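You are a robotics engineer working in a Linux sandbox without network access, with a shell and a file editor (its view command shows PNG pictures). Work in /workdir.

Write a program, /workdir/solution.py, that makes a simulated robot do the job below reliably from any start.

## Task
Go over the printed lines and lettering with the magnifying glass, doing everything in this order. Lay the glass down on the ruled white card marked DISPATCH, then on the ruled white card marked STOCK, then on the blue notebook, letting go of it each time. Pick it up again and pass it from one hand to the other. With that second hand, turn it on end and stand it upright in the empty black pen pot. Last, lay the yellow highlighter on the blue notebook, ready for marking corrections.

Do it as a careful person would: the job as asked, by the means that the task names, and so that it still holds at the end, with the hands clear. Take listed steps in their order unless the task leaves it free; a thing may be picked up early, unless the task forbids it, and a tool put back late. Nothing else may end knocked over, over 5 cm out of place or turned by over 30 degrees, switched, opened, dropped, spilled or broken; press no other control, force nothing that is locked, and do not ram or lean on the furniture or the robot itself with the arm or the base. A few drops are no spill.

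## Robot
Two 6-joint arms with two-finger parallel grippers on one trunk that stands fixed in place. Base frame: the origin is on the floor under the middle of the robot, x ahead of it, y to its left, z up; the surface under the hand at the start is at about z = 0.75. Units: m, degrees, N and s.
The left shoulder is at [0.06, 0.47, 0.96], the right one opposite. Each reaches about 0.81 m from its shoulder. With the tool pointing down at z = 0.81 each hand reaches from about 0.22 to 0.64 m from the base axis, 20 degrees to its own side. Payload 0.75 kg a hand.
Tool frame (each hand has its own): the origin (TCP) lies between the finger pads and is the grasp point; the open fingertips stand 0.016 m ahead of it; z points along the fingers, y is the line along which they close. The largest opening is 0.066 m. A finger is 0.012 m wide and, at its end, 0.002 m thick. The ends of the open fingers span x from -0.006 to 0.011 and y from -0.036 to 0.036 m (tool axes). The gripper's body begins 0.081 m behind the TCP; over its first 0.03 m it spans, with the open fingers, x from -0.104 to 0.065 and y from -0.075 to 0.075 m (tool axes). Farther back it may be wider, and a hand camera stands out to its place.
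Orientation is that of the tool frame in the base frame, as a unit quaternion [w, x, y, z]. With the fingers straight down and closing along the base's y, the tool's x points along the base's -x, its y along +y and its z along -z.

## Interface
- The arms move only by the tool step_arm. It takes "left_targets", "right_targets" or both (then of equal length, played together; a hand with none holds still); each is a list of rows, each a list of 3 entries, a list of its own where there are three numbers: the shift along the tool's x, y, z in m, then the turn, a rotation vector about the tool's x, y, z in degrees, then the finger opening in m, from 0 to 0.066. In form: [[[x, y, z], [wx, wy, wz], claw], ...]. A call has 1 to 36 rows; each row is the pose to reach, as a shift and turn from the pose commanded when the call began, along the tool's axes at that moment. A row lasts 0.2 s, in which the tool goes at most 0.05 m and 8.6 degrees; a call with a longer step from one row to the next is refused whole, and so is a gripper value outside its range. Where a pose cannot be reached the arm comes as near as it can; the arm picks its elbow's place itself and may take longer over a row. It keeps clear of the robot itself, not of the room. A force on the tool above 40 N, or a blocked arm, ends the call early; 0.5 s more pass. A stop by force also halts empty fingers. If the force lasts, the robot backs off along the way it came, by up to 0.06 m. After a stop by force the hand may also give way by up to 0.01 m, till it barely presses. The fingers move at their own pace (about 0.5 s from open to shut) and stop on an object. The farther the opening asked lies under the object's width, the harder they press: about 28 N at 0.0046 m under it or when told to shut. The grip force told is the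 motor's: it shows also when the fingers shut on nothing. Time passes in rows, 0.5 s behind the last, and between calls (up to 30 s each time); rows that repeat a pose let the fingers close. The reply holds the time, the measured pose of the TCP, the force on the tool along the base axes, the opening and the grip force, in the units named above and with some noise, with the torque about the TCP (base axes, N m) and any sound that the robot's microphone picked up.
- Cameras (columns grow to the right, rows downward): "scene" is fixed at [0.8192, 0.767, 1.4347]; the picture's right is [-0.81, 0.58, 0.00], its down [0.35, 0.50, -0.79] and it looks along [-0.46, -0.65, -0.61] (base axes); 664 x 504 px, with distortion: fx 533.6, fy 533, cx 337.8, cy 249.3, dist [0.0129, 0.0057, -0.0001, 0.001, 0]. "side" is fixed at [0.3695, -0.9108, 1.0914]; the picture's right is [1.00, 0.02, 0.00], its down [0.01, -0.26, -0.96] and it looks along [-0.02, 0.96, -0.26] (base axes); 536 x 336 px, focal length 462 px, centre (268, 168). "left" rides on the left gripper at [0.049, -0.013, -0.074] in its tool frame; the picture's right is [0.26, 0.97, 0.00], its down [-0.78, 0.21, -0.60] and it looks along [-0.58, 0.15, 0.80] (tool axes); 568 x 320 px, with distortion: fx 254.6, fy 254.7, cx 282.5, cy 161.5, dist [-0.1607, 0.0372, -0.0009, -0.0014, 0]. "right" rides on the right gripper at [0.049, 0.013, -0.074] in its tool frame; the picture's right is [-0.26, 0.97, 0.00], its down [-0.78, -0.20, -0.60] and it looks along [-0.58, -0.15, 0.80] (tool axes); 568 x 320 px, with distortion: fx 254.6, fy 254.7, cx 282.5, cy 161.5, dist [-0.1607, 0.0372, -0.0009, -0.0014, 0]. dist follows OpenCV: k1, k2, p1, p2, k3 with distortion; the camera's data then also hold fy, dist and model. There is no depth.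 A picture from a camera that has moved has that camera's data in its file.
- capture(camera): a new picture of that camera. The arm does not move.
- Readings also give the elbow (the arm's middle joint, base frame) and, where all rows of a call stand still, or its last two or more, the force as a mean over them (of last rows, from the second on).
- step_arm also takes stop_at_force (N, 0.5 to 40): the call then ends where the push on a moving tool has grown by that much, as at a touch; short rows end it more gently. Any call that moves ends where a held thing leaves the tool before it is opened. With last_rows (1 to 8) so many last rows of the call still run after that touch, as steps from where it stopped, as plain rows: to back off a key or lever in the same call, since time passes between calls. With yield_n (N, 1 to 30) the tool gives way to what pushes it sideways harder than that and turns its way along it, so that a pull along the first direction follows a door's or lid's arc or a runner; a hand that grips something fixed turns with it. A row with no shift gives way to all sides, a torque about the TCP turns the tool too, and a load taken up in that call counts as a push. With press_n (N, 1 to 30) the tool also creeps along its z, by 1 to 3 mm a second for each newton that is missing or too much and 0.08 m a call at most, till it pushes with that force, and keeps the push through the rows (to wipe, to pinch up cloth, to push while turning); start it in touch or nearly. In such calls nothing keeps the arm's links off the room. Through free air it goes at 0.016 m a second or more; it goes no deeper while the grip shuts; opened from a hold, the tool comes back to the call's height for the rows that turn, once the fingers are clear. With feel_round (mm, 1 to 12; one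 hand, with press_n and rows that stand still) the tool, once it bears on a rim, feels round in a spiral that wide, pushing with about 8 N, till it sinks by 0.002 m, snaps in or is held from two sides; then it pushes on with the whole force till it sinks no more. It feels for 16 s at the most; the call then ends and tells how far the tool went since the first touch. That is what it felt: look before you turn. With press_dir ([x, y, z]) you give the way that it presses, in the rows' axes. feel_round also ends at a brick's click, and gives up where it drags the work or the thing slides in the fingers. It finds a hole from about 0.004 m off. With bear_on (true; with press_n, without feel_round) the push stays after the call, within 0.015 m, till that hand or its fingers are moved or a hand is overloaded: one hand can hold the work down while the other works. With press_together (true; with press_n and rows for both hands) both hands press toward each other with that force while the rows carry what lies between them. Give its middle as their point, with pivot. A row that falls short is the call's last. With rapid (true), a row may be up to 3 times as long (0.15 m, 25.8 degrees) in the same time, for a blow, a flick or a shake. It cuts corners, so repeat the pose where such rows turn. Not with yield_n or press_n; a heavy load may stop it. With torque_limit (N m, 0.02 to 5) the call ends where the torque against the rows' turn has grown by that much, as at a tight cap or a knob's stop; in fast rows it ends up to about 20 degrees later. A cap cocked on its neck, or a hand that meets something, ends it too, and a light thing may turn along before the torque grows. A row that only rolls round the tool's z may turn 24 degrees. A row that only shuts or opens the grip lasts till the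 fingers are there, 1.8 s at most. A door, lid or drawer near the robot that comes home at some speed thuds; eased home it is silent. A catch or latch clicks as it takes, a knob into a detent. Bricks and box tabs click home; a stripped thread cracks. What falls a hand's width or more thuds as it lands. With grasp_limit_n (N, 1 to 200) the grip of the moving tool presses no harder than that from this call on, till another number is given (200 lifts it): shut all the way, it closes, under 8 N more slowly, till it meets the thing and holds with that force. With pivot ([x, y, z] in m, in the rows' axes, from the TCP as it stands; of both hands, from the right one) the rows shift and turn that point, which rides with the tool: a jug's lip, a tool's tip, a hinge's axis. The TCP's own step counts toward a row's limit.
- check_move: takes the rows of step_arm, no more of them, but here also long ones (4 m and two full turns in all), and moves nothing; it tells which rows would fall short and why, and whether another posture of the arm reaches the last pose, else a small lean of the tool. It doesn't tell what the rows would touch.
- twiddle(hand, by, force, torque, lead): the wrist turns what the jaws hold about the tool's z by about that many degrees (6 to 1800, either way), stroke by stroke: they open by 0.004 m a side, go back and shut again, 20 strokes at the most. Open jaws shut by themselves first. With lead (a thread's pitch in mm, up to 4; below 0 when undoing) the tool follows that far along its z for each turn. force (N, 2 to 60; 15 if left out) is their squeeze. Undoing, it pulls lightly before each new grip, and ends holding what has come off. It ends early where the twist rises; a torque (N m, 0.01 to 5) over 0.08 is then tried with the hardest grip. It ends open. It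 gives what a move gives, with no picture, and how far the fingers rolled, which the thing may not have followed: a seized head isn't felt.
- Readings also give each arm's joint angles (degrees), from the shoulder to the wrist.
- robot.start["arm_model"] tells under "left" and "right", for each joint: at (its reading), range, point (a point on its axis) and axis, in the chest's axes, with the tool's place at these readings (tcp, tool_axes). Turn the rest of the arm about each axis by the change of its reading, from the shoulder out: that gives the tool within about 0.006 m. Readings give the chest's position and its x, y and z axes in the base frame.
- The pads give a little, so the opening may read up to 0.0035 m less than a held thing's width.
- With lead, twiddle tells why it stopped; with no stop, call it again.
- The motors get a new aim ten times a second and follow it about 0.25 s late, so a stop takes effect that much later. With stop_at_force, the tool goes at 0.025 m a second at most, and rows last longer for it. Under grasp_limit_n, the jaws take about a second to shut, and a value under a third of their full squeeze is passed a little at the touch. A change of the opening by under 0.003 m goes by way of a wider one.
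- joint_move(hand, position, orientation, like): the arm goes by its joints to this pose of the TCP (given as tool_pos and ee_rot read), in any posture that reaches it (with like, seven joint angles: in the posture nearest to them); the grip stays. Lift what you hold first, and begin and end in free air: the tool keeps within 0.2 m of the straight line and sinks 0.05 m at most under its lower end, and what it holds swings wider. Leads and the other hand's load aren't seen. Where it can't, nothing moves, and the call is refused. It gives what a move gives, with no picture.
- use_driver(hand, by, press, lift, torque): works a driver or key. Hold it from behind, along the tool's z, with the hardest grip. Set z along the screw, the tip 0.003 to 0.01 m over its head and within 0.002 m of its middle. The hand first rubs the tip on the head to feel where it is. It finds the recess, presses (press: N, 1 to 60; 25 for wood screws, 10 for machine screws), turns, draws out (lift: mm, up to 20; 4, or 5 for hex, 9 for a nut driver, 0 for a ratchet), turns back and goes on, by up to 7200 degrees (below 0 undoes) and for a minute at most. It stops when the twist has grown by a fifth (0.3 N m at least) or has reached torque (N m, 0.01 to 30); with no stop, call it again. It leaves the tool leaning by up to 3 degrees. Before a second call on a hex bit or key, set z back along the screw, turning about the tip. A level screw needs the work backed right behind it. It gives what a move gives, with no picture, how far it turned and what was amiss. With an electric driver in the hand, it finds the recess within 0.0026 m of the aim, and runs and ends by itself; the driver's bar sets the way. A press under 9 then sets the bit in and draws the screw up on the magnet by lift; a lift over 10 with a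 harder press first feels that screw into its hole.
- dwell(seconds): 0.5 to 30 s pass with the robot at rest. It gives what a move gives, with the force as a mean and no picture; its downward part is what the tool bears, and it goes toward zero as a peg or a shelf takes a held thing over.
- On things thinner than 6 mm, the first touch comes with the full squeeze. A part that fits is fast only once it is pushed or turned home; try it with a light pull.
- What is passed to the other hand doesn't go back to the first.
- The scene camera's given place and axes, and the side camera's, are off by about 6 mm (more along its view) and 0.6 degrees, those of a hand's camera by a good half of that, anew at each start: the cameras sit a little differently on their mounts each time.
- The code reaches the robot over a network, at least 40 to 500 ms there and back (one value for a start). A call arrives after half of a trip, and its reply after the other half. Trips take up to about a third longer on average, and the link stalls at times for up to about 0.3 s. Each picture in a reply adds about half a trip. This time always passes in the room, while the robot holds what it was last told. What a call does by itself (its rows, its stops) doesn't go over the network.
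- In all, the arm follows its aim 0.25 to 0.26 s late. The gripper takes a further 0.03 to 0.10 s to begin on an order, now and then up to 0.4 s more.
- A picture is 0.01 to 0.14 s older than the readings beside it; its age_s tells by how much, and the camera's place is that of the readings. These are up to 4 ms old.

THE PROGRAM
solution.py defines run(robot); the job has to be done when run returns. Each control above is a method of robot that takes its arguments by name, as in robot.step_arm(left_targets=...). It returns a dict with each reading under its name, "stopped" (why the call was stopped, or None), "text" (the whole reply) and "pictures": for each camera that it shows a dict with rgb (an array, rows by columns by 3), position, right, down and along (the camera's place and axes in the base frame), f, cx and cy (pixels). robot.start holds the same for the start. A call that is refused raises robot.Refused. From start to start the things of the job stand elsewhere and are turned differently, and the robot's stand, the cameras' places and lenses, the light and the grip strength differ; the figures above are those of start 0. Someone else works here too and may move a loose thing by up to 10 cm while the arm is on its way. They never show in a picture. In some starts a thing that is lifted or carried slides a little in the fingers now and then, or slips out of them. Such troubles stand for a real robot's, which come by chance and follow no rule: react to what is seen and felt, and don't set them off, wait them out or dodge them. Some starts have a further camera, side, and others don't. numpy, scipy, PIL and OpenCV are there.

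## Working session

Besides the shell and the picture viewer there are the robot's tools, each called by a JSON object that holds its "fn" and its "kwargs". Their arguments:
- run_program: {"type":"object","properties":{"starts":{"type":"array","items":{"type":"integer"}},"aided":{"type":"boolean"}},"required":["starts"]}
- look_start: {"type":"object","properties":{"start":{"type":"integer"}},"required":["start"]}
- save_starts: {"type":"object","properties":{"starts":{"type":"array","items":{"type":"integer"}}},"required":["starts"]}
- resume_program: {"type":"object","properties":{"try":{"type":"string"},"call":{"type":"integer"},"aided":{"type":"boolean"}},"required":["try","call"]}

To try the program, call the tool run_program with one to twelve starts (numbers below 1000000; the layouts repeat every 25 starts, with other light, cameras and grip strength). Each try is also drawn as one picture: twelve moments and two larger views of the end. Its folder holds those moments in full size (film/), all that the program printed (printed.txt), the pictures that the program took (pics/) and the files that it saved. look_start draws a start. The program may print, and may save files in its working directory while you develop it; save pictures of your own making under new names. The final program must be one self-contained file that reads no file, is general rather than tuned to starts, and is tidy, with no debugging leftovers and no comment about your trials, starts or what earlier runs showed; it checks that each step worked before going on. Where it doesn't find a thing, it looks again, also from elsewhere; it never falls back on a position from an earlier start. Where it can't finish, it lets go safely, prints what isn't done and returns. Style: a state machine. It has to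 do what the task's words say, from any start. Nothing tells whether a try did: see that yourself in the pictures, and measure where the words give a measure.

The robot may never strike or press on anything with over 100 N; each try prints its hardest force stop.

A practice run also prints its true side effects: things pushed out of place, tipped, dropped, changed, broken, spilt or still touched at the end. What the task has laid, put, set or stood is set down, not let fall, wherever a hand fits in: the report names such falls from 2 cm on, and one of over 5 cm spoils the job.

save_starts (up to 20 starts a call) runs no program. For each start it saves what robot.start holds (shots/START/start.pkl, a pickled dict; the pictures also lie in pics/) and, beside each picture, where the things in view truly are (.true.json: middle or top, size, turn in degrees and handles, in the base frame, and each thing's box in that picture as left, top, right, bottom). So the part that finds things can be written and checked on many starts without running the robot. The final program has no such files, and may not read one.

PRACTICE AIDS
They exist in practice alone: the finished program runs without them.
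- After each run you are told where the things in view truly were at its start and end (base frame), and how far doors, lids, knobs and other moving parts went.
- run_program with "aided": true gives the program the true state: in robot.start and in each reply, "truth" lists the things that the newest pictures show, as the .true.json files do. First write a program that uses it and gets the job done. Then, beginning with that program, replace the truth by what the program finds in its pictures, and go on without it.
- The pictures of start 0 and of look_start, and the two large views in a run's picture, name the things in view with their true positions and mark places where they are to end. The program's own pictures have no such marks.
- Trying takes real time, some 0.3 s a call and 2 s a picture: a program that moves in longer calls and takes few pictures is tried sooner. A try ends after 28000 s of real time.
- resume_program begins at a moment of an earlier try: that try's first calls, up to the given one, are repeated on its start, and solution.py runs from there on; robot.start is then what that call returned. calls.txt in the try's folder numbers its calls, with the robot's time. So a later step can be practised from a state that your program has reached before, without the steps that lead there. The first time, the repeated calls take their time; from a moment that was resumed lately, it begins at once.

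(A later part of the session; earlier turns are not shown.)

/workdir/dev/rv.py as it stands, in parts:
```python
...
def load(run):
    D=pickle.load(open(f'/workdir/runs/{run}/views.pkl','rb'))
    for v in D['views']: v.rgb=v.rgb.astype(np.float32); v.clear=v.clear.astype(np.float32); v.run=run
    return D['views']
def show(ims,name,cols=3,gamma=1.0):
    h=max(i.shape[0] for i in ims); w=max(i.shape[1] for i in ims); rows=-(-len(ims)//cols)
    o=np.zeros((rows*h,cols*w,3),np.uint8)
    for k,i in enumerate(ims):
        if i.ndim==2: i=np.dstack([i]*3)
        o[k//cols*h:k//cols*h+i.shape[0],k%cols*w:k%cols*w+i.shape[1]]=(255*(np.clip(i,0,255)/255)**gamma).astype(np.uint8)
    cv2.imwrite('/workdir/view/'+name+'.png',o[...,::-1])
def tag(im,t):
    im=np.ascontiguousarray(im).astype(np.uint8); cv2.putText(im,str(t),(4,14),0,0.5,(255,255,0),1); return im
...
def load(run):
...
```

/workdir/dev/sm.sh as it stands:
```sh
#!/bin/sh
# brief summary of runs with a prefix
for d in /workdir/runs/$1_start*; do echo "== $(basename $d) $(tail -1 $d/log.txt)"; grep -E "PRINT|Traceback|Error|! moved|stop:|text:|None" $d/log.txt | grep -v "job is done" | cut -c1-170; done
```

{"fn": "run_program", "kwargs": {"starts": [200,201,202,203,204,205,206,207,208,209,210,211], "aided": true}}

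```text
start 200: the program ran to its end; ended at 399 s after 213 calls; force stops 0; side effects: none; picture: runs/029_start200/film.png
truly, at the start (base frame, m): magnifying glass middle [0.34, 0.123, 0.759], turned 58.0 degrees; dispatch card middle [0.587, 0.184, 0.75], turned 82.0 degrees; index card middle [0.385, 0.265, 0.75], turned -136.0 degrees; notebook middle [0.39, -0.12, 0.756], turned -90.0 degrees; pen pot middle [0.647, 0.425, 0.799], turned 120.0 degrees; highlighter middle [0.273, -0.301, 0.758], turned 1.0 degrees; letter scale tare button middle [0.529, -0.07, 0.769], slid to -0.0 (shut 0.0, open 0.002); letter scale middle [0.615, -0.015, 0.759], turned -90.0 degrees
truly, at the end (base frame, m): magnifying glass middle [0.628, 0.435, 0.842], turned 155.0 degrees; dispatch card middle [0.586, 0.18, 0.75], turned 82.0 degrees; index card middle [0.385, 0.265, 0.75], turned -136.0 degrees; notebook middle [0.397, -0.112, 0.756], turned -90.0 degrees; pen pot middle [0.648, 0.425, 0.799], turned 120.0 degrees; highlighter middle [0.395, -0.118, 0.771], turned -30.0 degrees
truly, parts that move: letter scale tare button slides from 0 (shut) to 2 (open) mm: -0 at the start, -0 to -0 on the way, -0 at the end
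The job is done.

start 201: the program ran to its end; ended at 470 s after 225 calls; force stops 0; side effects: none; picture: runs/029_start201/film.png
truly, at the start (base frame, m): magnifying glass middle [0.379, 0.069, 0.759], turned 157.0 degrees; dispatch card middle [0.611, 0.241, 0.75], turned -4.0 degrees; index card middle [0.353, 0.302, 0.75], turned 174.0 degrees; notebook middle [0.422, -0.148, 0.756], turned 90.0 degrees; pen pot middle [0.604, 0.383, 0.799], turned -23.0 degrees; highlighter middle [0.323, -0.314, 0.758], turned 61.0 degrees; letter scale tare button middle [0.579, -0.07, 0.769], slid to -0.0 (shut 0.0, open 0.002); letter scale middle [0.665, -0.015, 0.759], turned -90.0 degrees
truly, at the end (base frame, m): magnifying glass middle [0.619, 0.365, 0.842], turned -44.0 degrees; dispatch card middle [0.611, 0.241, 0.75], turned -4.0 degrees; index card middle [0.354, 0.301, 0.75], turned 174.0 degrees; notebook middle [0.422, -0.149, 0.756], turned 90.0 degrees; pen pot middle [0.604, 0.383, 0.799], turned -23.0 degrees; highlighter middle [0.416, -0.145, 0.771], turned 15.0 degrees
truly, parts that move: letter scale tare button slides from 0 (shut) to 2 (open) mm: -0 at the start, -0 to -0 on the way, -0 at the end
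The job is done.

start 202: the program ran to its end; ended at 354 s after 215 calls; force stops 0; side effects: none; picture: runs/029_start202/film.png
truly, at the start (base frame, m): magnifying glass middle [0.284, 0.016, 0.759], turned 97.0 degrees; dispatch card middle [0.435, 0.212, 0.75], turned 98.0 degrees; index card middle [0.293, 0.185, 0.75], turned -170.0 degrees; notebook middle [0.369, -0.183, 0.756], turned 91.0 degrees; pen pot middle [0.61, 0.146, 0.799], turned -35.0 degrees; highlighter middle [0.365, -0.314, 0.758], turned -21.0 degrees; letter scale tare button middle [0.529, -0.12, 0.769], slid to -0.0 (shut 0.0, open 0.002)
truly, at the end (base frame, m): magnifying glass middle [0.623, 0.125, 0.841], turned -53.0 degrees; dispatch card middle [0.443, 0.214, 0.75], turned 99.0 degrees; index card middle [0.293, 0.185, 0.75], turned -170.0 degrees; notebook middle [0.368, -0.184, 0.756], turned 91.0 degrees; pen pot middle [0.611, 0.145, 0.799], turned -34.0 degrees; highlighter middle [0.372, -0.18, 0.771], turned 0.0 degrees
truly, parts that move: letter scale tare button slides from 0 (shut) to 2 (open) mm: -0 at the start, -0 to -0 on the way, -0 at the end
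The job is done.

start 203: the program ran to its end; ended at 415 s after 240 calls; force stops 0; side effects: none; picture: runs/029_start203/film.png
truly, at the start (base frame, m): magnifying glass middle [0.482, 0.025, 0.759], turned 87.0 degrees; dispatch card middle [0.6, 0.096, 0.75], turned -174.0 degrees; index card middle [0.425, 0.189, 0.75], turned 157.0 degrees; notebook middle [0.44, -0.17, 0.756], turned -90.0 degrees; pen pot middle [0.615, 0.352, 0.799], turned -60.0 degrees; highlighter middle [0.322, -0.33, 0.758], turned 137.0 degrees; letter scale tare button middle [0.579, -0.12, 0.769], slid to -0.0 (shut 0.0, open 0.002)
truly, at the end (base frame, m): magnifying glass middle [0.593, 0.365, 0.841], turned 138.0 degrees; dispatch card middle [0.602, 0.1, 0.75], turned -175.0 degrees; index card middle [0.425, 0.188, 0.75], turned 156.0 degrees; notebook middle [0.44, -0.17, 0.756], turned -90.0 degrees; pen pot middle [0.614, 0.353, 0.799], turned -60.0 degrees; highlighter middle [0.432, -0.176, 0.771], turned -180.0 degrees
truly, parts that move: letter scale tare button slides from 0 (shut) to 2 (open) mm: -0 at the start, -0 to -0 on the way, -0 at the end
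The job is done.

start 204: the program ran to its end; ended at 363 s after 231 calls; force stops 0; side effects: none; picture: runs/029_start204/film.png
truly, at the start (base frame, m): magnifying glass middle [0.362, 0.077, 0.759], turned -127.0 degrees; dispatch card middle [0.512, 0.209, 0.75], turned 92.0 degrees; index card middle [0.295, 0.253, 0.75], turned -162.0 degrees; notebook middle [0.32, -0.15, 0.756], turned 85.0 degrees; pen pot middle [0.675, 0.399, 0.799], turned 45.0 degrees; highlighter middle [0.311, -0.308, 0.758], turned 124.0 degrees; letter scale tare button middle [0.529, -0.07, 0.769], slid to -0.0 (shut 0.0, open 0.002)
truly, at the end (base frame, m): magnifying glass middle [0.692, 0.383, 0.842], turned -33.0 degrees; dispatch card middle [0.512, 0.209, 0.75], turned 92.0 degrees; index card middle [0.295, 0.253, 0.75], turned -162.0 degrees; notebook middle [0.318, -0.15, 0.756], turned 85.0 degrees; pen pot middle [0.675, 0.399, 0.799], turned 45.0 degrees; highlighter middle [0.314, -0.147, 0.771], turned 165.0 degrees
truly, parts that move: letter scale tare button slides from 0 (shut) to 2 (open) mm: -0 at the start, -0 to -0 on the way, -0 at the end
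The job is done.

start 205: the program ran to its end; ended at 393 s after 212 calls; force stops 0; side effects: none; picture: runs/029_start205/film.png
truly, at the start (base frame, m): magnifying glass middle [0.312, 0.074, 0.759], turned -132.0 degrees; dispatch card middle [0.54, 0.229, 0.75], turned 5.0 degrees; index card middle [0.296, 0.298, 0.75], turned 158.0 degrees; notebook middle [0.305, -0.161, 0.756], turned -88.0 degrees; pen pot middle [0.452, 0.353, 0.799], turned -113.0 degrees; highlighter middle [0.289, -0.33, 0.758], turned 38.0 degrees; letter scale tare button middle [0.479, -0.07, 0.769], slid to -0.0 (shut 0.0, open 0.002); letter scale middle [0.565, -0.015, 0.759], turned -90.0 degrees; strip of staples middle [0.647, 0.173, 0.753], turned -90.0 degrees; strip of staples middle [0.652, 0.146, 0.753], turned -90.0 degrees; open staple box middle [0.655, 0.16, 0.755], turned -90.0 degrees; strip of staples middle [0.661, 0.173, 0.753], turned -90.0 degrees; letter tray middle [0.635, -0.25, 0.782], turned -90.0 degrees
truly, at the end (base frame, m): magnifying glass middle [0.452, 0.348, 0.849], turned -139.0 degrees; dispatch card middle [0.538, 0.23, 0.75], turned 5.0 degrees; index card middle [0.296, 0.298, 0.75], turned 158.0 degrees; notebook middle [0.304, -0.161, 0.756], turned -88.0 degrees; pen pot middle [0.452, 0.353, 0.799], turned -113.0 degrees; highlighter middle [0.3, -0.167, 0.771], turned 14.0 degrees
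truly, parts that move: letter scale tare button slides from 0 (shut) to 2 (open) mm: -0 at the start, -0 to -0 on the way, -0 at the end
The job is done.

start 206: the program ran to its end; ended at 340 s after 216 calls; force stops 0; side effects: none; picture: runs/029_start206/film.png
truly, at the start (base frame, m): magnifying glass middle [0.328, 0.096, 0.759], turned -7.0 degrees; dispatch card middle [0.563, 0.15, 0.75], turned -3.0 degrees; index card middle [0.363, 0.249, 0.75], turned -116.0 degrees; notebook middle [0.333, -0.094, 0.756], turned -66.0 degrees; pen pot middle [0.602, 0.266, 0.799], turned -128.0 degrees; highlighter middle [0.363, -0.317, 0.758], turned -126.0 degrees; letter scale tare button middle [0.529, -0.07, 0.769], slid to -0.0 (shut 0.0, open 0.002); letter scale middle [0.615, -0.015, 0.759], turned -90.0 degrees
truly, at the end (base frame, m): magnifying glass middle [0.602, 0.262, 0.849], turned -147.0 degrees; dispatch card middle [0.563, 0.15, 0.75], turned -3.0 degrees; index card middle [0.363, 0.249, 0.75], turned -116.0 degrees; notebook middle [0.333, -0.094, 0.756], turned -66.0 degrees; pen pot middle [0.602, 0.266, 0.799], turned -128.0 degrees; highlighter middle [0.331, -0.102, 0.771], turned -150.0 degrees
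truly, parts that move: letter scale tare button slides from 0 (shut) to 2 (open) mm: -0 at the start, -0 to -0 on the way, -0 at the end; second socket switch turns from -7 (shut) to 7 (open) degrees: 7 at the start, 7 to 7 on the way, 7 at the end; socket switch turns from -7 (shut) to 7 (open) degrees: -7 at the start, -7 to -7 on the way, -7 at the end
The job is done.

start 207: the program ran to its end; ended at 383 s after 230 calls; force stops 0; side effects: none; picture: runs/029_start207/film.png
truly, at the start (base frame, m): magnifying glass middle [0.314, 0.091, 0.759], turned -2.0 degrees; dispatch card middle [0.534, 0.174, 0.75], turned -98.0 degrees; index card middle [0.438, 0.296, 0.75], turned 94.0 degrees; notebook middle [0.359, -0.157, 0.756], turned 89.0 degrees; pen pot middle [0.599, 0.43, 0.799], turned 126.0 degrees; highlighter middle [0.347, -0.3, 0.758], turned 47.0 degrees; letter scale tare button middle [0.529, -0.07, 0.769], slid to -0.0 (shut 0.0, open 0.002); letter scale middle [0.615, -0.015, 0.759], turned -90.0 degrees; strip of staples middle [0.697, 0.173, 0.753], turned -90.0 degrees; strip of staples middle [0.702, 0.146, 0.753], turned -90.0 degrees; open staple box middle [0.705, 0.16, 0.755], turned -90.0 degrees; strip of staples middle [0.711, 0.173, 0.753], turned -90.0 degrees
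truly, at the end (base frame, m): magnifying glass middle [0.62, 0.42, 0.842], turned -30.0 degrees; dispatch card middle [0.534, 0.174, 0.75], turned -98.0 degrees; index card middle [0.438, 0.296, 0.75], turned 94.0 degrees; notebook middle [0.359, -0.158, 0.756], turned 89.0 degrees; pen pot middle [0.599, 0.43, 0.799], turned 126.0 degrees; highlighter middle [0.356, -0.157, 0.771], turned 15.0 degrees
truly, parts that move: letter scale tare button slides from 0 (shut) to 2 (open) mm: -0 at the start, -0 to -0 on the way, -0 at the end
Setback: the glass slipped out of the left hand
The job is done.

start 208: the program ran to its end; ended at 415 s after 208 calls; force stops 0; side effects: none; picture: runs/029_start208/film.png
truly, at the start (base frame, m): magnifying glass middle [0.335, 0.153, 0.759], turned -180.0 degrees; dispatch card middle [0.52, 0.209, 0.75], turned 11.0 degrees; index card middle [0.384, 0.359, 0.75], turned -102.0 degrees; notebook middle [0.366, -0.013, 0.756], turned -94.0 degrees; pen pot middle [0.551, 0.354, 0.799], turned -75.0 degrees; highlighter middle [0.436, -0.181, 0.758], turned -170.0 degrees; letter scale tare button middle [0.529, -0.02, 0.769], slid to -0.0 (shut 0.0, open 0.002); letter scale middle [0.615, 0.035, 0.759], turned -90.0 degrees
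truly, at the end (base frame, m): magnifying glass middle [0.551, 0.352, 0.849], turned -138.0 degrees; dispatch card middle [0.516, 0.215, 0.75], turned 12.0 degrees; index card middle [0.388, 0.358, 0.75], turned -102.0 degrees; notebook middle [0.366, -0.014, 0.756], turned -94.0 degrees; pen pot middle [0.551, 0.354, 0.799], turned -75.0 degrees; highlighter middle [0.361, -0.017, 0.771], turned -180.0 degrees
truly, parts that move: letter scale tare button slides from 0 (shut) to 2 (open) mm: -0 at the start, -0 to -0 on the way, -0 at the end
The job is done.

start 209: the program ran to its end; ended at 394 s after 217 calls; force stops 0; side effects: none; picture: runs/029_start209/film.png
truly, at the start (base frame, m): magnifying glass middle [0.342, 0.046, 0.759], turned 1.0 degrees; dispatch card middle [0.608, 0.189, 0.75], turned -123.0 degrees; index card middle [0.343, 0.328, 0.75], turned 42.0 degrees; notebook middle [0.312, -0.095, 0.756], turned -89.0 degrees; pen pot middle [0.49, 0.389, 0.799], turned -118.0 degrees; highlighter middle [0.295, -0.31, 0.758], turned -33.0 degrees; letter scale tare button middle [0.529, -0.07, 0.769], slid to -0.0 (shut 0.0, open 0.002); letter scale middle [0.615, -0.015, 0.759], turned -90.0 degrees
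truly, at the end (base frame, m): magnifying glass middle [0.507, 0.373, 0.841], turned -45.0 degrees; dispatch card middle [0.594, 0.179, 0.75], turned -123.0 degrees; index card middle [0.344, 0.328, 0.75], turned 42.0 degrees; notebook middle [0.314, -0.096, 0.756], turned -89.0 degrees; pen pot middle [0.491, 0.388, 0.799], turned -117.0 degrees; highlighter middle [0.312, -0.1, 0.771], turned 0.0 degrees
truly, parts that move: letter scale tare button slides from 0 (shut) to 2 (open) mm: -0 at the start, -0 to -0 on the way, -0 at the end
The job is done.

start 210: the program ran to its end; ended at 369 s after 211 calls; force stops 0; side effects: none; picture: runs/029_start210/film.png
truly, at the start (base frame, m): magnifying glass middle [0.341, 0.181, 0.759], turned -101.0 degrees; dispatch card middle [0.498, 0.188, 0.75], turned 9.0 degrees; index card middle [0.267, 0.371, 0.75], turned -96.0 degrees; notebook middle [0.34, -0.07, 0.756], turned -90.0 degrees; pen pot middle [0.506, 0.359, 0.799], turned -113.0 degrees; highlighter middle [0.34, -0.244, 0.758], turned -140.0 degrees; letter scale tare button middle [0.479, -0.02, 0.769], slid to -0.0 (shut 0.0, open 0.002); letter scale middle [0.565, 0.035, 0.759], turned -90.0 degrees; letter tray middle [0.635, -0.2, 0.782], turned -90.0 degrees
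truly, at the end (base frame, m): magnifying glass middle [0.506, 0.357, 0.849], turned -125.0 degrees; dispatch card middle [0.498, 0.188, 0.75], turned 9.0 degrees; index card middle [0.267, 0.371, 0.75], turned -96.0 degrees; notebook middle [0.34, -0.073, 0.756], turned -90.0 degrees; pen pot middle [0.506, 0.359, 0.799], turned -113.0 degrees; highlighter middle [0.335, -0.079, 0.771], turned -165.0 degrees
truly, parts that move: letter scale tare button slides from 0 (shut) to 2 (open) mm: -0 at the start, -0 to -0 on the way, -0 at the end; second socket switch turns from -7 (shut) to 7 (open) degrees: 7 at the start, 7 to 7 on the way, 7 at the end; socket switch turns from -7 (shut) to 7 (open) degrees: -7 at the start, -7 to -7 on the way, -7 at the end
The job is done.

start 211: the program ran to its end; ended at 363 s after 208 calls; force stops 0; side effects: none; picture: runs/029_start211/film.png
truly, at the start (base frame, m): magnifying glass middle [0.329, 0.135, 0.759], turned 50.0 degrees; dispatch card middle [0.49, 0.231, 0.75], turned 71.0 degrees; index card middle [0.29, 0.21, 0.75], turned -90.0 degrees; notebook middle [0.336, -0.107, 0.756], turned 11.0 degrees; pen pot middle [0.601, 0.43, 0.799], turned -142.0 degrees; highlighter middle [0.281, -0.306, 0.758], turned 12.0 degrees; letter scale tare button middle [0.479, -0.07, 0.769], slid to -0.0 (shut 0.0, open 0.002); letter scale middle [0.565, -0.015, 0.759], turned -90.0 degrees; strip of staples middle [0.647, 0.173, 0.753], turned -90.0 degrees; strip of staples middle [0.661, 0.173, 0.753], turned -90.0 degrees; open staple box middle [0.655, 0.16, 0.755], turned -90.0 degrees; strip of staples middle [0.652, 0.146, 0.753], turned -90.0 degrees; letter tray middle [0.635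, -0.25, 0.782], turned -90.0 degrees
truly, at the end (base frame, m): magnifying glass middle [0.602, 0.426, 0.849], turned -123.0 degrees; dispatch card middle [0.49, 0.231, 0.75], turned 72.0 degrees; index card middle [0.29, 0.21, 0.75], turned -90.0 degrees; notebook middle [0.336, -0.107, 0.756], turned 11.0 degrees; pen pot middle [0.601, 0.43, 0.799], turned -142.0 degrees; highlighter middle [0.34, -0.11, 0.771], turned 90.0 degrees
truly, parts that move: letter scale tare button slides from 0 (shut) to 2 (open) mm: -0 at the start, -0 to -0 on the way, -0 at the end; second socket switch turns from -7 (shut) to 7 (open) degrees: 7 at the start, 7 to 7 on the way, 7 at the end; socket switch turns from -7 (shut) to 7 (open) degrees: -7 at the start, -7 to -7 on the way, -7 at the end
The job is done.
```

```bash
cd /workdir; sh dev/sm.sh 029 | grep -v "envelope"; for d in runs/029_start* runs/02[456]_start*; do echo "== $d"; sed -n '/^stand/,/^locate/p' $d/log.txt | grep -E "held|lower|inpot" | tail -3 | cut -c1-200 | sed 's/held prior.*| fit//'; done
```

```text
== 029_start200 end call 213 t 398.6 cpu 77
   ! moved dispatch card [0.587, 0.184, 0.75] 82.0 -> [0.585, 0.18, 0.75] 82.0
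   ! moved notebook [0.39, -0.12, 0.756] -90.0 -> [0.397, -0.113, 0.756] -90.0
== 029_start201 end call 225 t 469.3 cpu 78
== 029_start202 end call 215 t 353.6 cpu 79
   ! moved dispatch card [0.435, 0.212, 0.75] 98.0 -> [0.441, 0.213, 0.75] 97.0
== 029_start203 end call 240 t 414.2 cpu 80
   find pot None err None ([0.615, 0.352, 0.799], 0)
   ! moved dispatch card [0.6, 0.096, 0.75] -174.0 -> [0.602, 0.1, 0.75] -175.0
   find pot None err None ([0.615, 0.352, 0.799], 0)
== 029_start204 end call 231 t 362.5 cpu 76
== 029_start205 end call 212 t 392.4 cpu 74
   find pot None err None ([0.452, 0.353, 0.799], 0)
   find pot None err None ([0.452, 0.353, 0.799], 0)
   find marker None err None ([0.3, -0.167, 0.771], 0)
== 029_start206 end call 216 t 339.6 cpu 78
   find marker None err None ([0.331, -0.102, 0.771], 0)
== 029_start207 end call 230 t 382.6 cpu 77
   find pot None err None ([0.599, 0.43, 0.799], 0)
   stop: 94 stopped in row 5 (left hand): the held thing left the tool; the commanded pose is now the measured one
PRINT Setback: the glass slipped out of the left hand
   find marker None err None ([0.356, -0.157, 0.771], 0)
== 029_start208 end call 208 t 414.0 cpu 75
   find pot None err None ([0.551, 0.354, 0.799], 0)
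   ! moved dispatch card [0.52, 0.209, 0.75] 11.0 -> [0.516, 0.215, 0.75] 12.0
   ! moved index card [0.384, 0.359, 0.75] -102.0 -> [0.388, 0.358, 0.75] -102.0
== 029_start209 end call 217 t 393.9 cpu 78
   ! moved dispatch card [0.608, 0.189, 0.75] -123.0 -> [0.6, 0.184, 0.75] -123.0
   ! moved dispatch card [0.6, 0.184, 0.75] -123.0 -> [0.594, 0.179, 0.75] -123.0
   find pot None err None ([0.491, 0.388, 0.799], 0)
== 029_start210 end call 211 t 368.4 cpu 75
   find pot None err None ([0.506, 0.359, 0.799], 0)
   find pot None err None ([0.506, 0.359, 0.799], 0)
== 029_start211 end call 208 t 362.3 cpu 74
== runs/029_start200
    tip [-0.4  1.2 -1.8] ring [ 1.1  4.9 -1.7] tilt 91 w 0.0124
   lower left 29.2/6 13.4/6 8.1/6 7.4/12 7.3/3 err [ 2.2 -0.3  7.3] 0.9 q [  -2   30   83 -144  -38  125]
   inpot tip [ 1.7  0.2 -2.1] ring [-0.4  4.3 -3.7] tilt 91 LEAN 23 way 155 normal -25 foot [13.8 -5.9]
== runs/029_start201
    tip [-5.7 -7.3 -2.4] ring [-1.7 -4.8 -2.4] tilt 91 w 0.0123
   lower left 28.8/5 13.4/5 9.6/10 9.1/12 9.1/4 err [ 1.6 -0.7  9.1] 0.9 q [  -1   26   88 -135  -43  109]
   inpot tip [-3.4 -4.5 -3.6] ring [ 2.6  0.9 -4. ] tilt 89 LEAN 24 way -45 normal 135 foot [-12.6   9.6]
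== runs/029_start202
    tip [-2.8 -3.   0.8] ring [5.  3.5 0.6] tilt 90 w 0.0122
   lower left 27.1/4 11.7/4 8.3/6 8.1/9 7.7/12 7.9/6 err [ 1.6 -1.4  7.9] 0.4 q [  20   39   73 -115  -35   96]
   inpot tip [-1.  -1.2  1.5] ring [1.3 2.  2. ] tilt 90 LEAN 25 way -53 normal 127 foot [-12.   12.1]
== runs/029_start203
    tip [ 0.7  3.8 -2.6] ring [ 1.5  0.3 -2.5] tilt 90 w 0.0126
   lower left 25.6/5 8.8/5 8.3/12 8.4/4 err [ 1.4 -1.   8.4] 0.9 q [   3   28   87 -137  -41  112]
   inpot tip [-0.6 -0.1 -1.7] ring [ 2.9  4.1 -1.9] tilt 91 LEAN 25 way 139 normal -41 foot [  9.1 -14.1]
== runs/029_start204
    tip [ 1.4  0.5 -2.8] ring [-0.6 -1.  -2.8] tilt 91 w 0.0125
   lower left 29.8/5 13.8/4 9.2/8 9.2/3 9.1/7 8.9/10 8.5/15 8.7/8 err [ 0.2 -0.4  8.7] 0.2 q [   1   34   73 -150  -43  136]
   inpot tip [-0.2 -0.2 -3.9] ring [ 2.   3.7 -3.8] tilt 91 LEAN 24 way -35 normal 145 foot [-14.6   5.7]
== runs/029_start205
    tip [ 1.2  1.5 -2.7] ring [-0.5  2.6 -2.7] tilt 91 w 0.0122
   lower left 28.4/6 11.5/6 9.7/11 9.8/1 err [0.2 0.3 9.8] 0.6 q [   7    1  127 -128  -30   96]
   inpot tip [-3.1 -8.  -4.8] ring [ 5.4 13.  -5.9] tilt 91 LEAN 2 way -135 normal 45 foot [ 2. -3.]
== runs/029_start206
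    tip [-0.9 -0.9 -5.2] ring [ 0.5 -1.3 -5.2] tilt 90 w 0.0121
   lower left 29.5/5 14.1/5 7.4/7 7.2/12 7.2/2 err [ 1.  -1.1  7.2] 0.9 q [  13   32   79 -144  -48  105]
   inpot tip [-16.4 -19.5  -0.6] ring [ 19.9  20.6 -10. ] tilt 91 LEAN 1 way 180 normal 0 foot [ 2. -4.]
== runs/029_start207
    tip [-1.7  0.8 -5.4] ring [-2.   2.8 -5.4] tilt 91 w 0.0123
   lower left 26.8/6 11.0/6 8.6/10 8.1/13 8.3/4 err [1.5 0.5 8.3] 0.7 q [  -4   20   98 -139  -34  119]
   inpot tip [-6.1 -1.5 -5. ] ring [ 0.2  3.1 -6.5] tilt 88 LEAN 23 way -32 normal 148 foot [-10.7   9.8]
== runs/029_start208
    tip [-0.9 -0.4  0.9] ring [2.7 2.  0.9] tilt 91 w 0.0124
   lower left 26.4/6 10.6/5 9.0/11 9.0/4 err [1.5 0.1 9. ] 1.2 q [   3   17  103 -132  -35  108]
   inpot tip [-5.2 -5.  -0.7] ring [ 8.   7.2 -1.8] tilt 91 LEAN 0 way 0 normal 0 foot [ 0. -2.]
== runs/029_start209
    tip [ 0.2  1.4 -0.9] ring [ 3.7  2.9 -0.9] tilt 91 w 0.0125
   lower left 28.0/5 12.0/6 8.8/13 8.7/3 err [2.3 1.  8.7] 1.1 q [  -1    7  119 -129  -34  100]
   inpot tip [-1.3 -1.1 -0.1] ring [ 4.1  1.6 -1. ] tilt 91 LEAN 24 way -47 normal 133 foot [-10.2  13.3]
== runs/029_start210
    tip [-0.9 -2.5 -2.6] ring [ 2.8  4.1 -2.5] tilt 91 w 0.0121
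   lower left 26.4/6 11.1/4 8.0/8 7.5/14 7.4/4 err [0.7 0.1 7.4] 0.9 q [   4   10  115 -130  -33  103]
   inpot tip [ 0.1  0.4 -3.7] ring [ 3.9  4.5 -3.6] tilt 91 LEAN 2 way -135 normal 45 foot [ 2. -0.]
== runs/029_start211
    tip [-2.4 -0.5 -2. ] ring [ 1.2  3.1 -2. ] tilt 90 w 0.0124
   lower left 25.4/6 9.0/5 8.1/10 7.8/15 7.7/6 err [1.1 0.5 7.7] 0.6 q [  -3   21   96 -142  -36  122]
   inpot tip [-6.2 -8.2 -3.3] ring [ 4.4 10.3 -4.4] tilt 91 LEAN 1 way -90 normal 90 foot [ 1. -2.]
== runs/024_start107
    tip [-2.8  0.8 -2.3] ring [-1.8  0.9 -2.3] tilt 91 w 0.0122
   lower left 26.7/5 10.2/6 8.2/9 7.9/9 7.7/14 7.8/6 err [1.1 0.4 7.8] 0.6 q [  -4   20   98 -137  -34  117]
   inpot tip [-3.6  1.2 -3.4] ring [ 0.7  4.3 -4.1] tilt 93
== runs/024_start115
    tip [-2.2 -2.8  0. ] ring [ 0.9 -2.1  0.1] tilt 91 w 0.0121
   lower left 26.7/6 10.2/6 8.5/9 8.3/12 8.4/2 err [ 1.7 -0.1  8.4] 0.6 q [  13   30   83 -146  -36  124]
   inpot tip [-2.4 -4.  -0.1] ring [ 2.  -2.9  1.2] tilt 91
== runs/024_start126
    tip [1.7 1.5 0.7] ring [3.1 2.4 0.8] tilt 90 w 0.0124
   lower left 26.3/6 10.1/5 8.0/10 7.7/13 7.8/4 err [ 1.  -1.5  7.8] 0.9 q [  -1   26   89 -135  -42  110]
   inpot tip [ 1.1 -0.4 -0.1] ring [1.3 1.5 0.3] tilt 90
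== runs/024_start127
    tip [ 0.6 -0.7  0.2] ring [ 2.6 -0.3  0.2] tilt 91 w 0.0121
   lower left 23.8/4 8.0/5 7.9/10 7.7/11 7.8/6 err [ 1.5 -0.3  7.8] 0.9 q [  20   38   76 -113  -35   93]
   inpot tip [-0.8 -1.1  0.3] ring [ 2.2 -0.7 -0.4] tilt 89
== runs/024_start128
    tip [-0.1  1.  -1.4] ring [ 0.2  0.9 -1.4] tilt 91 w 0.0124
   lower left 26.4/6 11.0/6 8.8/8 8.3/12 8.4/4 err [ 0.8 -1.4  8.4] 0.8 q [   3   27   87 -137  -42  112]
   inpot tip [-1.6 -0.9 -2.7] ring [ 2.6  1.7 -2. ] tilt 90
== runs/024_start129
    tip [ 0.6 -4.9 -0.6] ring [ 0.9 -1.4 -0.7] tilt 90 w 0.0121
   lower left 30.8/5 15.2/5 8.3/7 7.6/13 7.9/3 err [ 0.6 -1.5  7.9] 0.6 q [   0   33   76 -146  -42  132]
   inpot tip [ 1.6 -6.1 -0.4] ring [ 1.4 -2.1 -1.4] tilt 91
== runs/025_start130
    tip [-0.4  1.8 -4. ] ring [ 1.6  1.5 -3.9] tilt 90 w 0.0124
   lower left 32.2/6 15.8/4 9.1/9 8.6/12 8.0/-0 err [-1.6 -0.6  8. ] 0.3 q [   3   -8  142 -100  -29   62]
   inpot tip [ 0.1 -1.1 -4.5] ring [ 0.8  1.2 -4.7] tilt 97 LEAN 25 way 153 normal -27 foot [ 12.3 -10.7]
== runs/025_start131
    tip [-1.3 -3.6 -3.5] ring [ 1.  -0.5 -3.6] tilt 90 w 0.0124
   lower left 32.0/1 24.0/1 10.1/4 6.5/4 6.2/10 5.7/14 5.0/5 err [ 0.5 -0.1  5. ] 0.4 q [  12   21  103 -121  -33   75]
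   inpot tip [ 1.  -4.6 -3.7] ring [ 1.4  0.6 -4.7] tilt 101 LEAN 24 way 152 normal -28 foot [ 12.6 -10.8]
== runs/025_start133
    tip [0.5 0.  0.2] ring [ 1.7 -0.8  0.2] tilt 91 w 0.0123
   lower left 36.7/5 19.4/4 10.1/7 9.8/11 8.9/2 err [-1.1  0.3  8.9] 0.5 q [  0   8 122 -96 -29  68]
   inpot tip [-2.2 -2.7 -1. ] ring [2.9 1.5 0.4] tilt 97 LEAN 24 way 162 normal -18 foot [14.4 -8.8]
== runs/025_start136
    tip [-0.7  0.3 -3.1] ring [-0.   6.2 -3.1] tilt 91 w 0.0125
   lower left 36.8/3 24.2/5 9.5/5 7.8/8 7.4/12 6.8/4 err [-0.3  0.2  6.8] 0.4 q [  -4   13  115 -107  -23   84]
   inpot tip [-3.6 -4.4 -3.4] ring [-0.6  3.2 -3.2] tilt 95 LEAN 25 way 166 normal -14 foot [ 15.1 -12.8]
== runs/026_start130
    tip [ 1.4  2.2 -4.6] ring [ 0.2  1.8 -4.6] tilt 91 w 0.0127
   lower left 28.5/6 12.6/6 9.3/11 9.2/2 err [ 0.8 -0.   9.2] 0.9 q [   6    0  127 -130  -31   98]
   inpot tip [ 1.1 -0.9 -4.9] ring [ 0.6 -0.3 -5.2] tilt 91 LEAN 24 way 143 normal -37 foot [17.4 -4.6]
== runs/026_start137
    tip [-0.4 -0.6 -2.7] ring [ 2.5  1.7 -2.8] tilt 91 w 0.0124
   lower left 36.2/6 25.0/6 9.0/6 9.2/7 9.0/9 8.7/11 8.4/16 9.0/8 err [-0.1 -1.1  9. ] 0.3 q [   2   39   66 -146  -49  125]
   inpot tip [-0.6  0.8 -2.3] ring [ 2.6  1.5 -3. ] tilt 91 LEAN 24 way -51 normal 129 foot [-9.2 13.3]
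== runs/026_start138
    tip [-1.   1.4 -0.2] ring [ 1.8  2.1 -0.2] tilt 91 w 0.0121
   lower left 30.8/5 14.7/4 9.0/11 9.0/2 err [ 1.2 -0.2  9. ] 0.9 q [  15    6  120 -127  -38   95]
   inpot tip [-2.7  8.6 -3.6] ring [ 1.   3.2 -0.9] tilt 92 LEAN 24 way 129 normal -51 foot [ 12.2 -11.3]
== runs/026_start139
    tip [0.5 2.7 1.8] ring [1.5 2.2 1.9] tilt 91 w 0.0122
   lower left 29.3/7 13.6/5 11.8/13 12.0/3 err [ 1.7 -0.6 12. ] 0.5 q [  -5    6  120 -123  -36   90]
   inpot tip [ 1.3  5.9 -1.4] ring [ 1.8  4.7 -1.9] tilt 90 LEAN 24 way -49 normal 131 foot [-9.6 12.5]
== runs/026_start141
    tip [-0.2 -3.8 -4.2] ring [-0.4 -0.3 -4.2] tilt 91 w 0.0123
   lower left 28.9/5 12.4/6 6.7/8 6.6/11 6.3/4 err [ 1.  -0.5  6.3] 0.7 q [   4   14  109 -128  -35  102]
   inpot tip [-2.7 -5.4 -3. ] ring [ 1.5 -0.7 -3.3] tilt 90 LEAN 25 way 135 normal -45 foot [  7.1 -16.1]
== runs/026_start142
    tip [-0.6  5.3  1. ] ring [1.2 1.3 0.9] tilt 91 w 0.0124
   lower left 23.5/6 9.2/9 9.1/14 8.9/4 err [ 1.4 -2.3  8.9] 0.7 q [   5   16   98 -156  -54  119]
   inpot tip [-1.9  2.2 -0.4] ring [ 1.1  3.1 -0.1] tilt 91 LEAN 24 way 120 normal -60 foot [  7.7 -13.5]
```

```bash
cd /workdir; cat dev/rv.py; ls runs/029_start201/pics | tail -22; sed -n '/^aim/,/^locate/p' runs/029_start201/log.txt | cut -c1-160
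```

```text
from wrap import *
import glob,os
np.set_printoptions(suppress=True,linewidth=200,precision=2)
def load(run):
    D=pickle.load(open(f'/workdir/runs/{run}/views.pkl','rb'))
    for v in D['views']: v.rgb=v.rgb.astype(np.float32); v.clear=v.clear.astype(np.float32); v.run=run
    return D['views']
def show(ims,name,cols=3,gamma=1.0):
    h=max(i.shape[0] for i in ims); w=max(i.shape[1] for i in ims); rows=-(-len(ims)//cols)
    o=np.zeros((rows*h,cols*w,3),np.uint8)
    for k,i in enumerate(ims):
        if i.ndim==2: i=np.dstack([i]*3)
        o[k//cols*h:k//cols*h+i.shape[0],k%cols*w:k%cols*w+i.shape[1]]=(255*(np.clip(i,0,255)/255)**gamma).astype(np.uint8)
    cv2.imwrite('/workdir/view/'+name+'.png',o[...,::-1])
def tag(im,t):
    im=np.ascontiguousarray(im).astype(np.uint8); cv2.putText(im,str(t),(4,14),0,0.5,(255,255,0),1); return im
class FA:
    def __init__(s,kin): s.kin=kin
def load(run):
    D=pickle.load(open(f'/workdir/runs/{run}/views.pkl','rb')); cal=Calibration(); cal.mean=D['mean']
    V=D['views']
    for v in V:
        v.__dict__.pop('grain',None); v.rgb=v.rgb.astype(np.float32); v.clear=v.clear.astype(np.float32); v.run=run; v.grains={}; v.table=cal.table
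        if v.camera!='scene': v.arm=FA(Kinematics(D['start'],v.camera))
        if v.state=='survey': cal.place(v)
    last=[v for v in V if v.state=='survey'][-1]
    b=np.mean([ferr(n,last.known[n],last.truth[TN[n]])[:3] for n in('dispatch','stock') if last.known[n] is not None],0)/1000
    for v in V: v.bias=b
    return V
def tf(v,name): return shifted(tframe(name,v.truth[TN[name]]),v.bias)
def overlay(v,shape,f,zoom=2,half=110,gamma=0.6):
    px,_,c=shape.outline(v,f[None]); px=px[0][c[0]]; m=np.clip(px.mean(0),[half,half],np.array(v.rgb.shape[1::-1])-half).astype(int)-half
    im=v.rgb[m[1]:m[1]+2*half,m[0]:m[0]+2*half]; im=255*(im/255)**gamma
    im=cv2.resize(im,None,fx=zoom,fy=zoom,interpolation=cv2.INTER_CUBIC).clip(0,255).astype(np.uint8)
    for p in px: cv2.circle(im,tuple(np.rint((p-m+0.5)*zoom-0.5).astype(int).tolist()),1,(255,0,0),-1)
    return im
def runs(*pre): return sorted(os.path.basename(os.path.dirname(p)) for q in pre for p in glob.glob(f'/workdir/runs/{q}*/views.pkl'))
class FC:
    def __init__(s,v): s.v=v; s.table=v.table; s.known={n for n in Calibration.SIZES if v.known[n] is not None}
    def frame(s,n): return s.v.known[n]
def fdesk(v):
    d=Desk(None,{},FC(v)); return d
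def free(vs):
    for v in vs: v.grains={}
207_right.json
207_right.png
208_scene.json
208_scene.png
223_left.json
223_left.png
224_right.json
224_right.png
225_scene.json
225_scene.png
227_right.json
227_right.png
230_right.json
230_right.png
242_right.json
242_right.png
243_scene.json
243_scene.png
255_right.json
255_right.png
258_scene.json
258_scene.png
aim done=3 call=159 t=355 cpu=61
   look 31 left 
   look 32 right 
   look 33 scene 
   find pot [605.5 382.  749.1] err [ 1.5 -1.  -0.9  0. ] 
   held prior tip [ 1.5 -7.8 -2.7] ring [ 1.7 -1.8 -2.5] tilt 92 | fit tip [-0.7 -1.5 -2.7] ring [ 1.6 -0.4 -2.6] tilt 92 w 0.0123
   look 34 left 
   look 35 right 
   look 36 scene 
   find pot [605.6 382.  749.1] err [ 1.6 -1.  -0.9  0. ] 
   held prior tip [-0.2 -1.6  0.5] ring [1.8 3.2 0.7] tilt 91 | fit tip [-1.2 -3.8 -3.2] ring [ 2.   2.  -2.9] tilt 91 w 0.0123
stand done=3 call=168 t=363 cpu=65
   lower left 78.5/6 61.4/6 46.6/6 31.2/7 14.9/6 4.8/6 0.0/5 err [1.2 1.2 0. ] 0.2 q [  -1   24   84 -140  -48  115]
   look 37 left 
   look 38 right 
   look 39 scene 
   find pot [605.7 381.9 749.2] err [ 1.7 -1.1 -0.8  0. ] 
   held prior tip [-0.9 -2.6 -1.9] ring [ 2.3 -0.4 -1.9] tilt 91 | fit tip [-5.7 -7.3 -2.4] ring [-1.7 -4.8 -2.4] tilt 91 w 0.0123
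   lower left 28.8/5 13.4/5 9.6/10 9.1/12 9.1/4 err [ 1.6 -0.7  9.1] 0.9 q [  -1   26   88 -135  -43  109]
   claw left 0.0124 -> 0.0185
check_stood done=3 call=188 t=399 cpu=68
   look 40 left 
   look 41 right 
   look 42 scene 
   find pot [606.  381.9 749.1] err [ 2.  -1.1 -0.9  0. ] 
   inpot tip [-3.4 -4.5 -3.6] ring [ 2.6  0.9 -4. ] tilt 89 LEAN 24 way -45 normal 135 foot [-12.6   9.6]
locate done=4 call=194 t=407 cpu=70
```

```bash
cd /workdir/dev; cat > /tmp/s.py <<'EOF'
from rv import *
ims=[]
for r in ('029_start201','029_start205','029_start200'):
    V=[v for v in load(r) if v.state=='stand']
    ims+=[tag(V[0].rgb,r),tag(V[1].rgb,r)]
show(ims,'a',2,0.6)
EOF
PYTHONPATH=. python3 /tmp/s.py
```

```text
Traceback (most recent call last):
  File "/tmp/s.py", line 1, in <module>
    from rv import *
  File "/workdir/dev/rv.py", line 1, in <module>
    from wrap import *
  File "/workdir/dev/wrap.py", line 2, in <module>
    import main as M
  File "/workdir/dev/main.py", line 11, in <module>
    import cv2
ModuleNotFoundError: No module named 'cv2'
```

View /workdir/view/a.png

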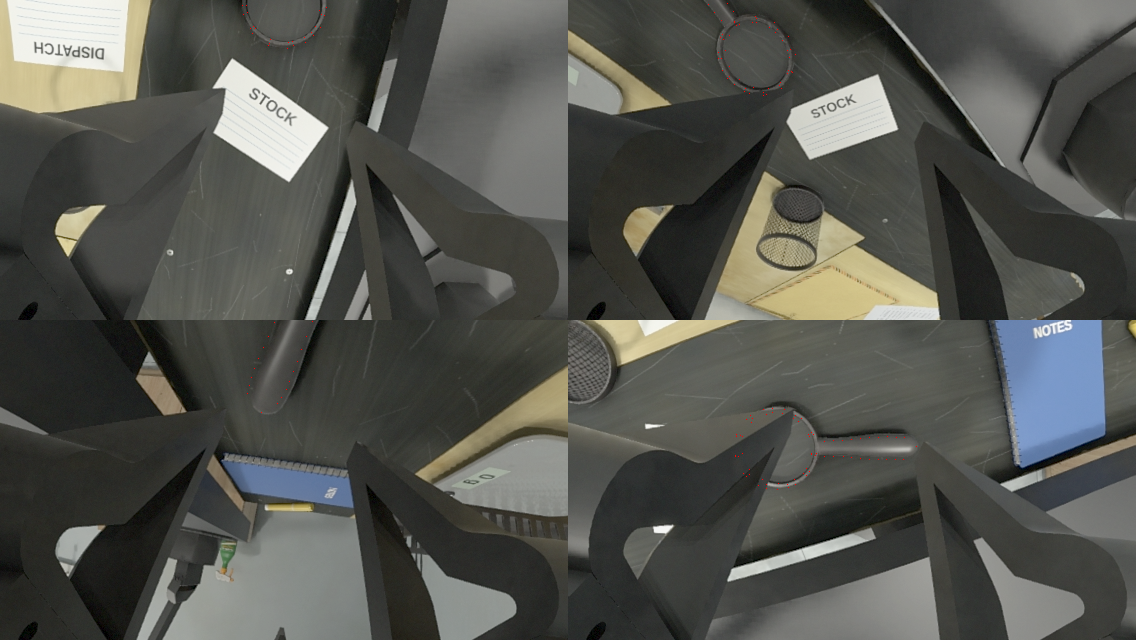

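```bash
cd /workdir/dev; echo $PYTHONPATH; python3 - < /tmp/s.py
```

```text
(no output)
```

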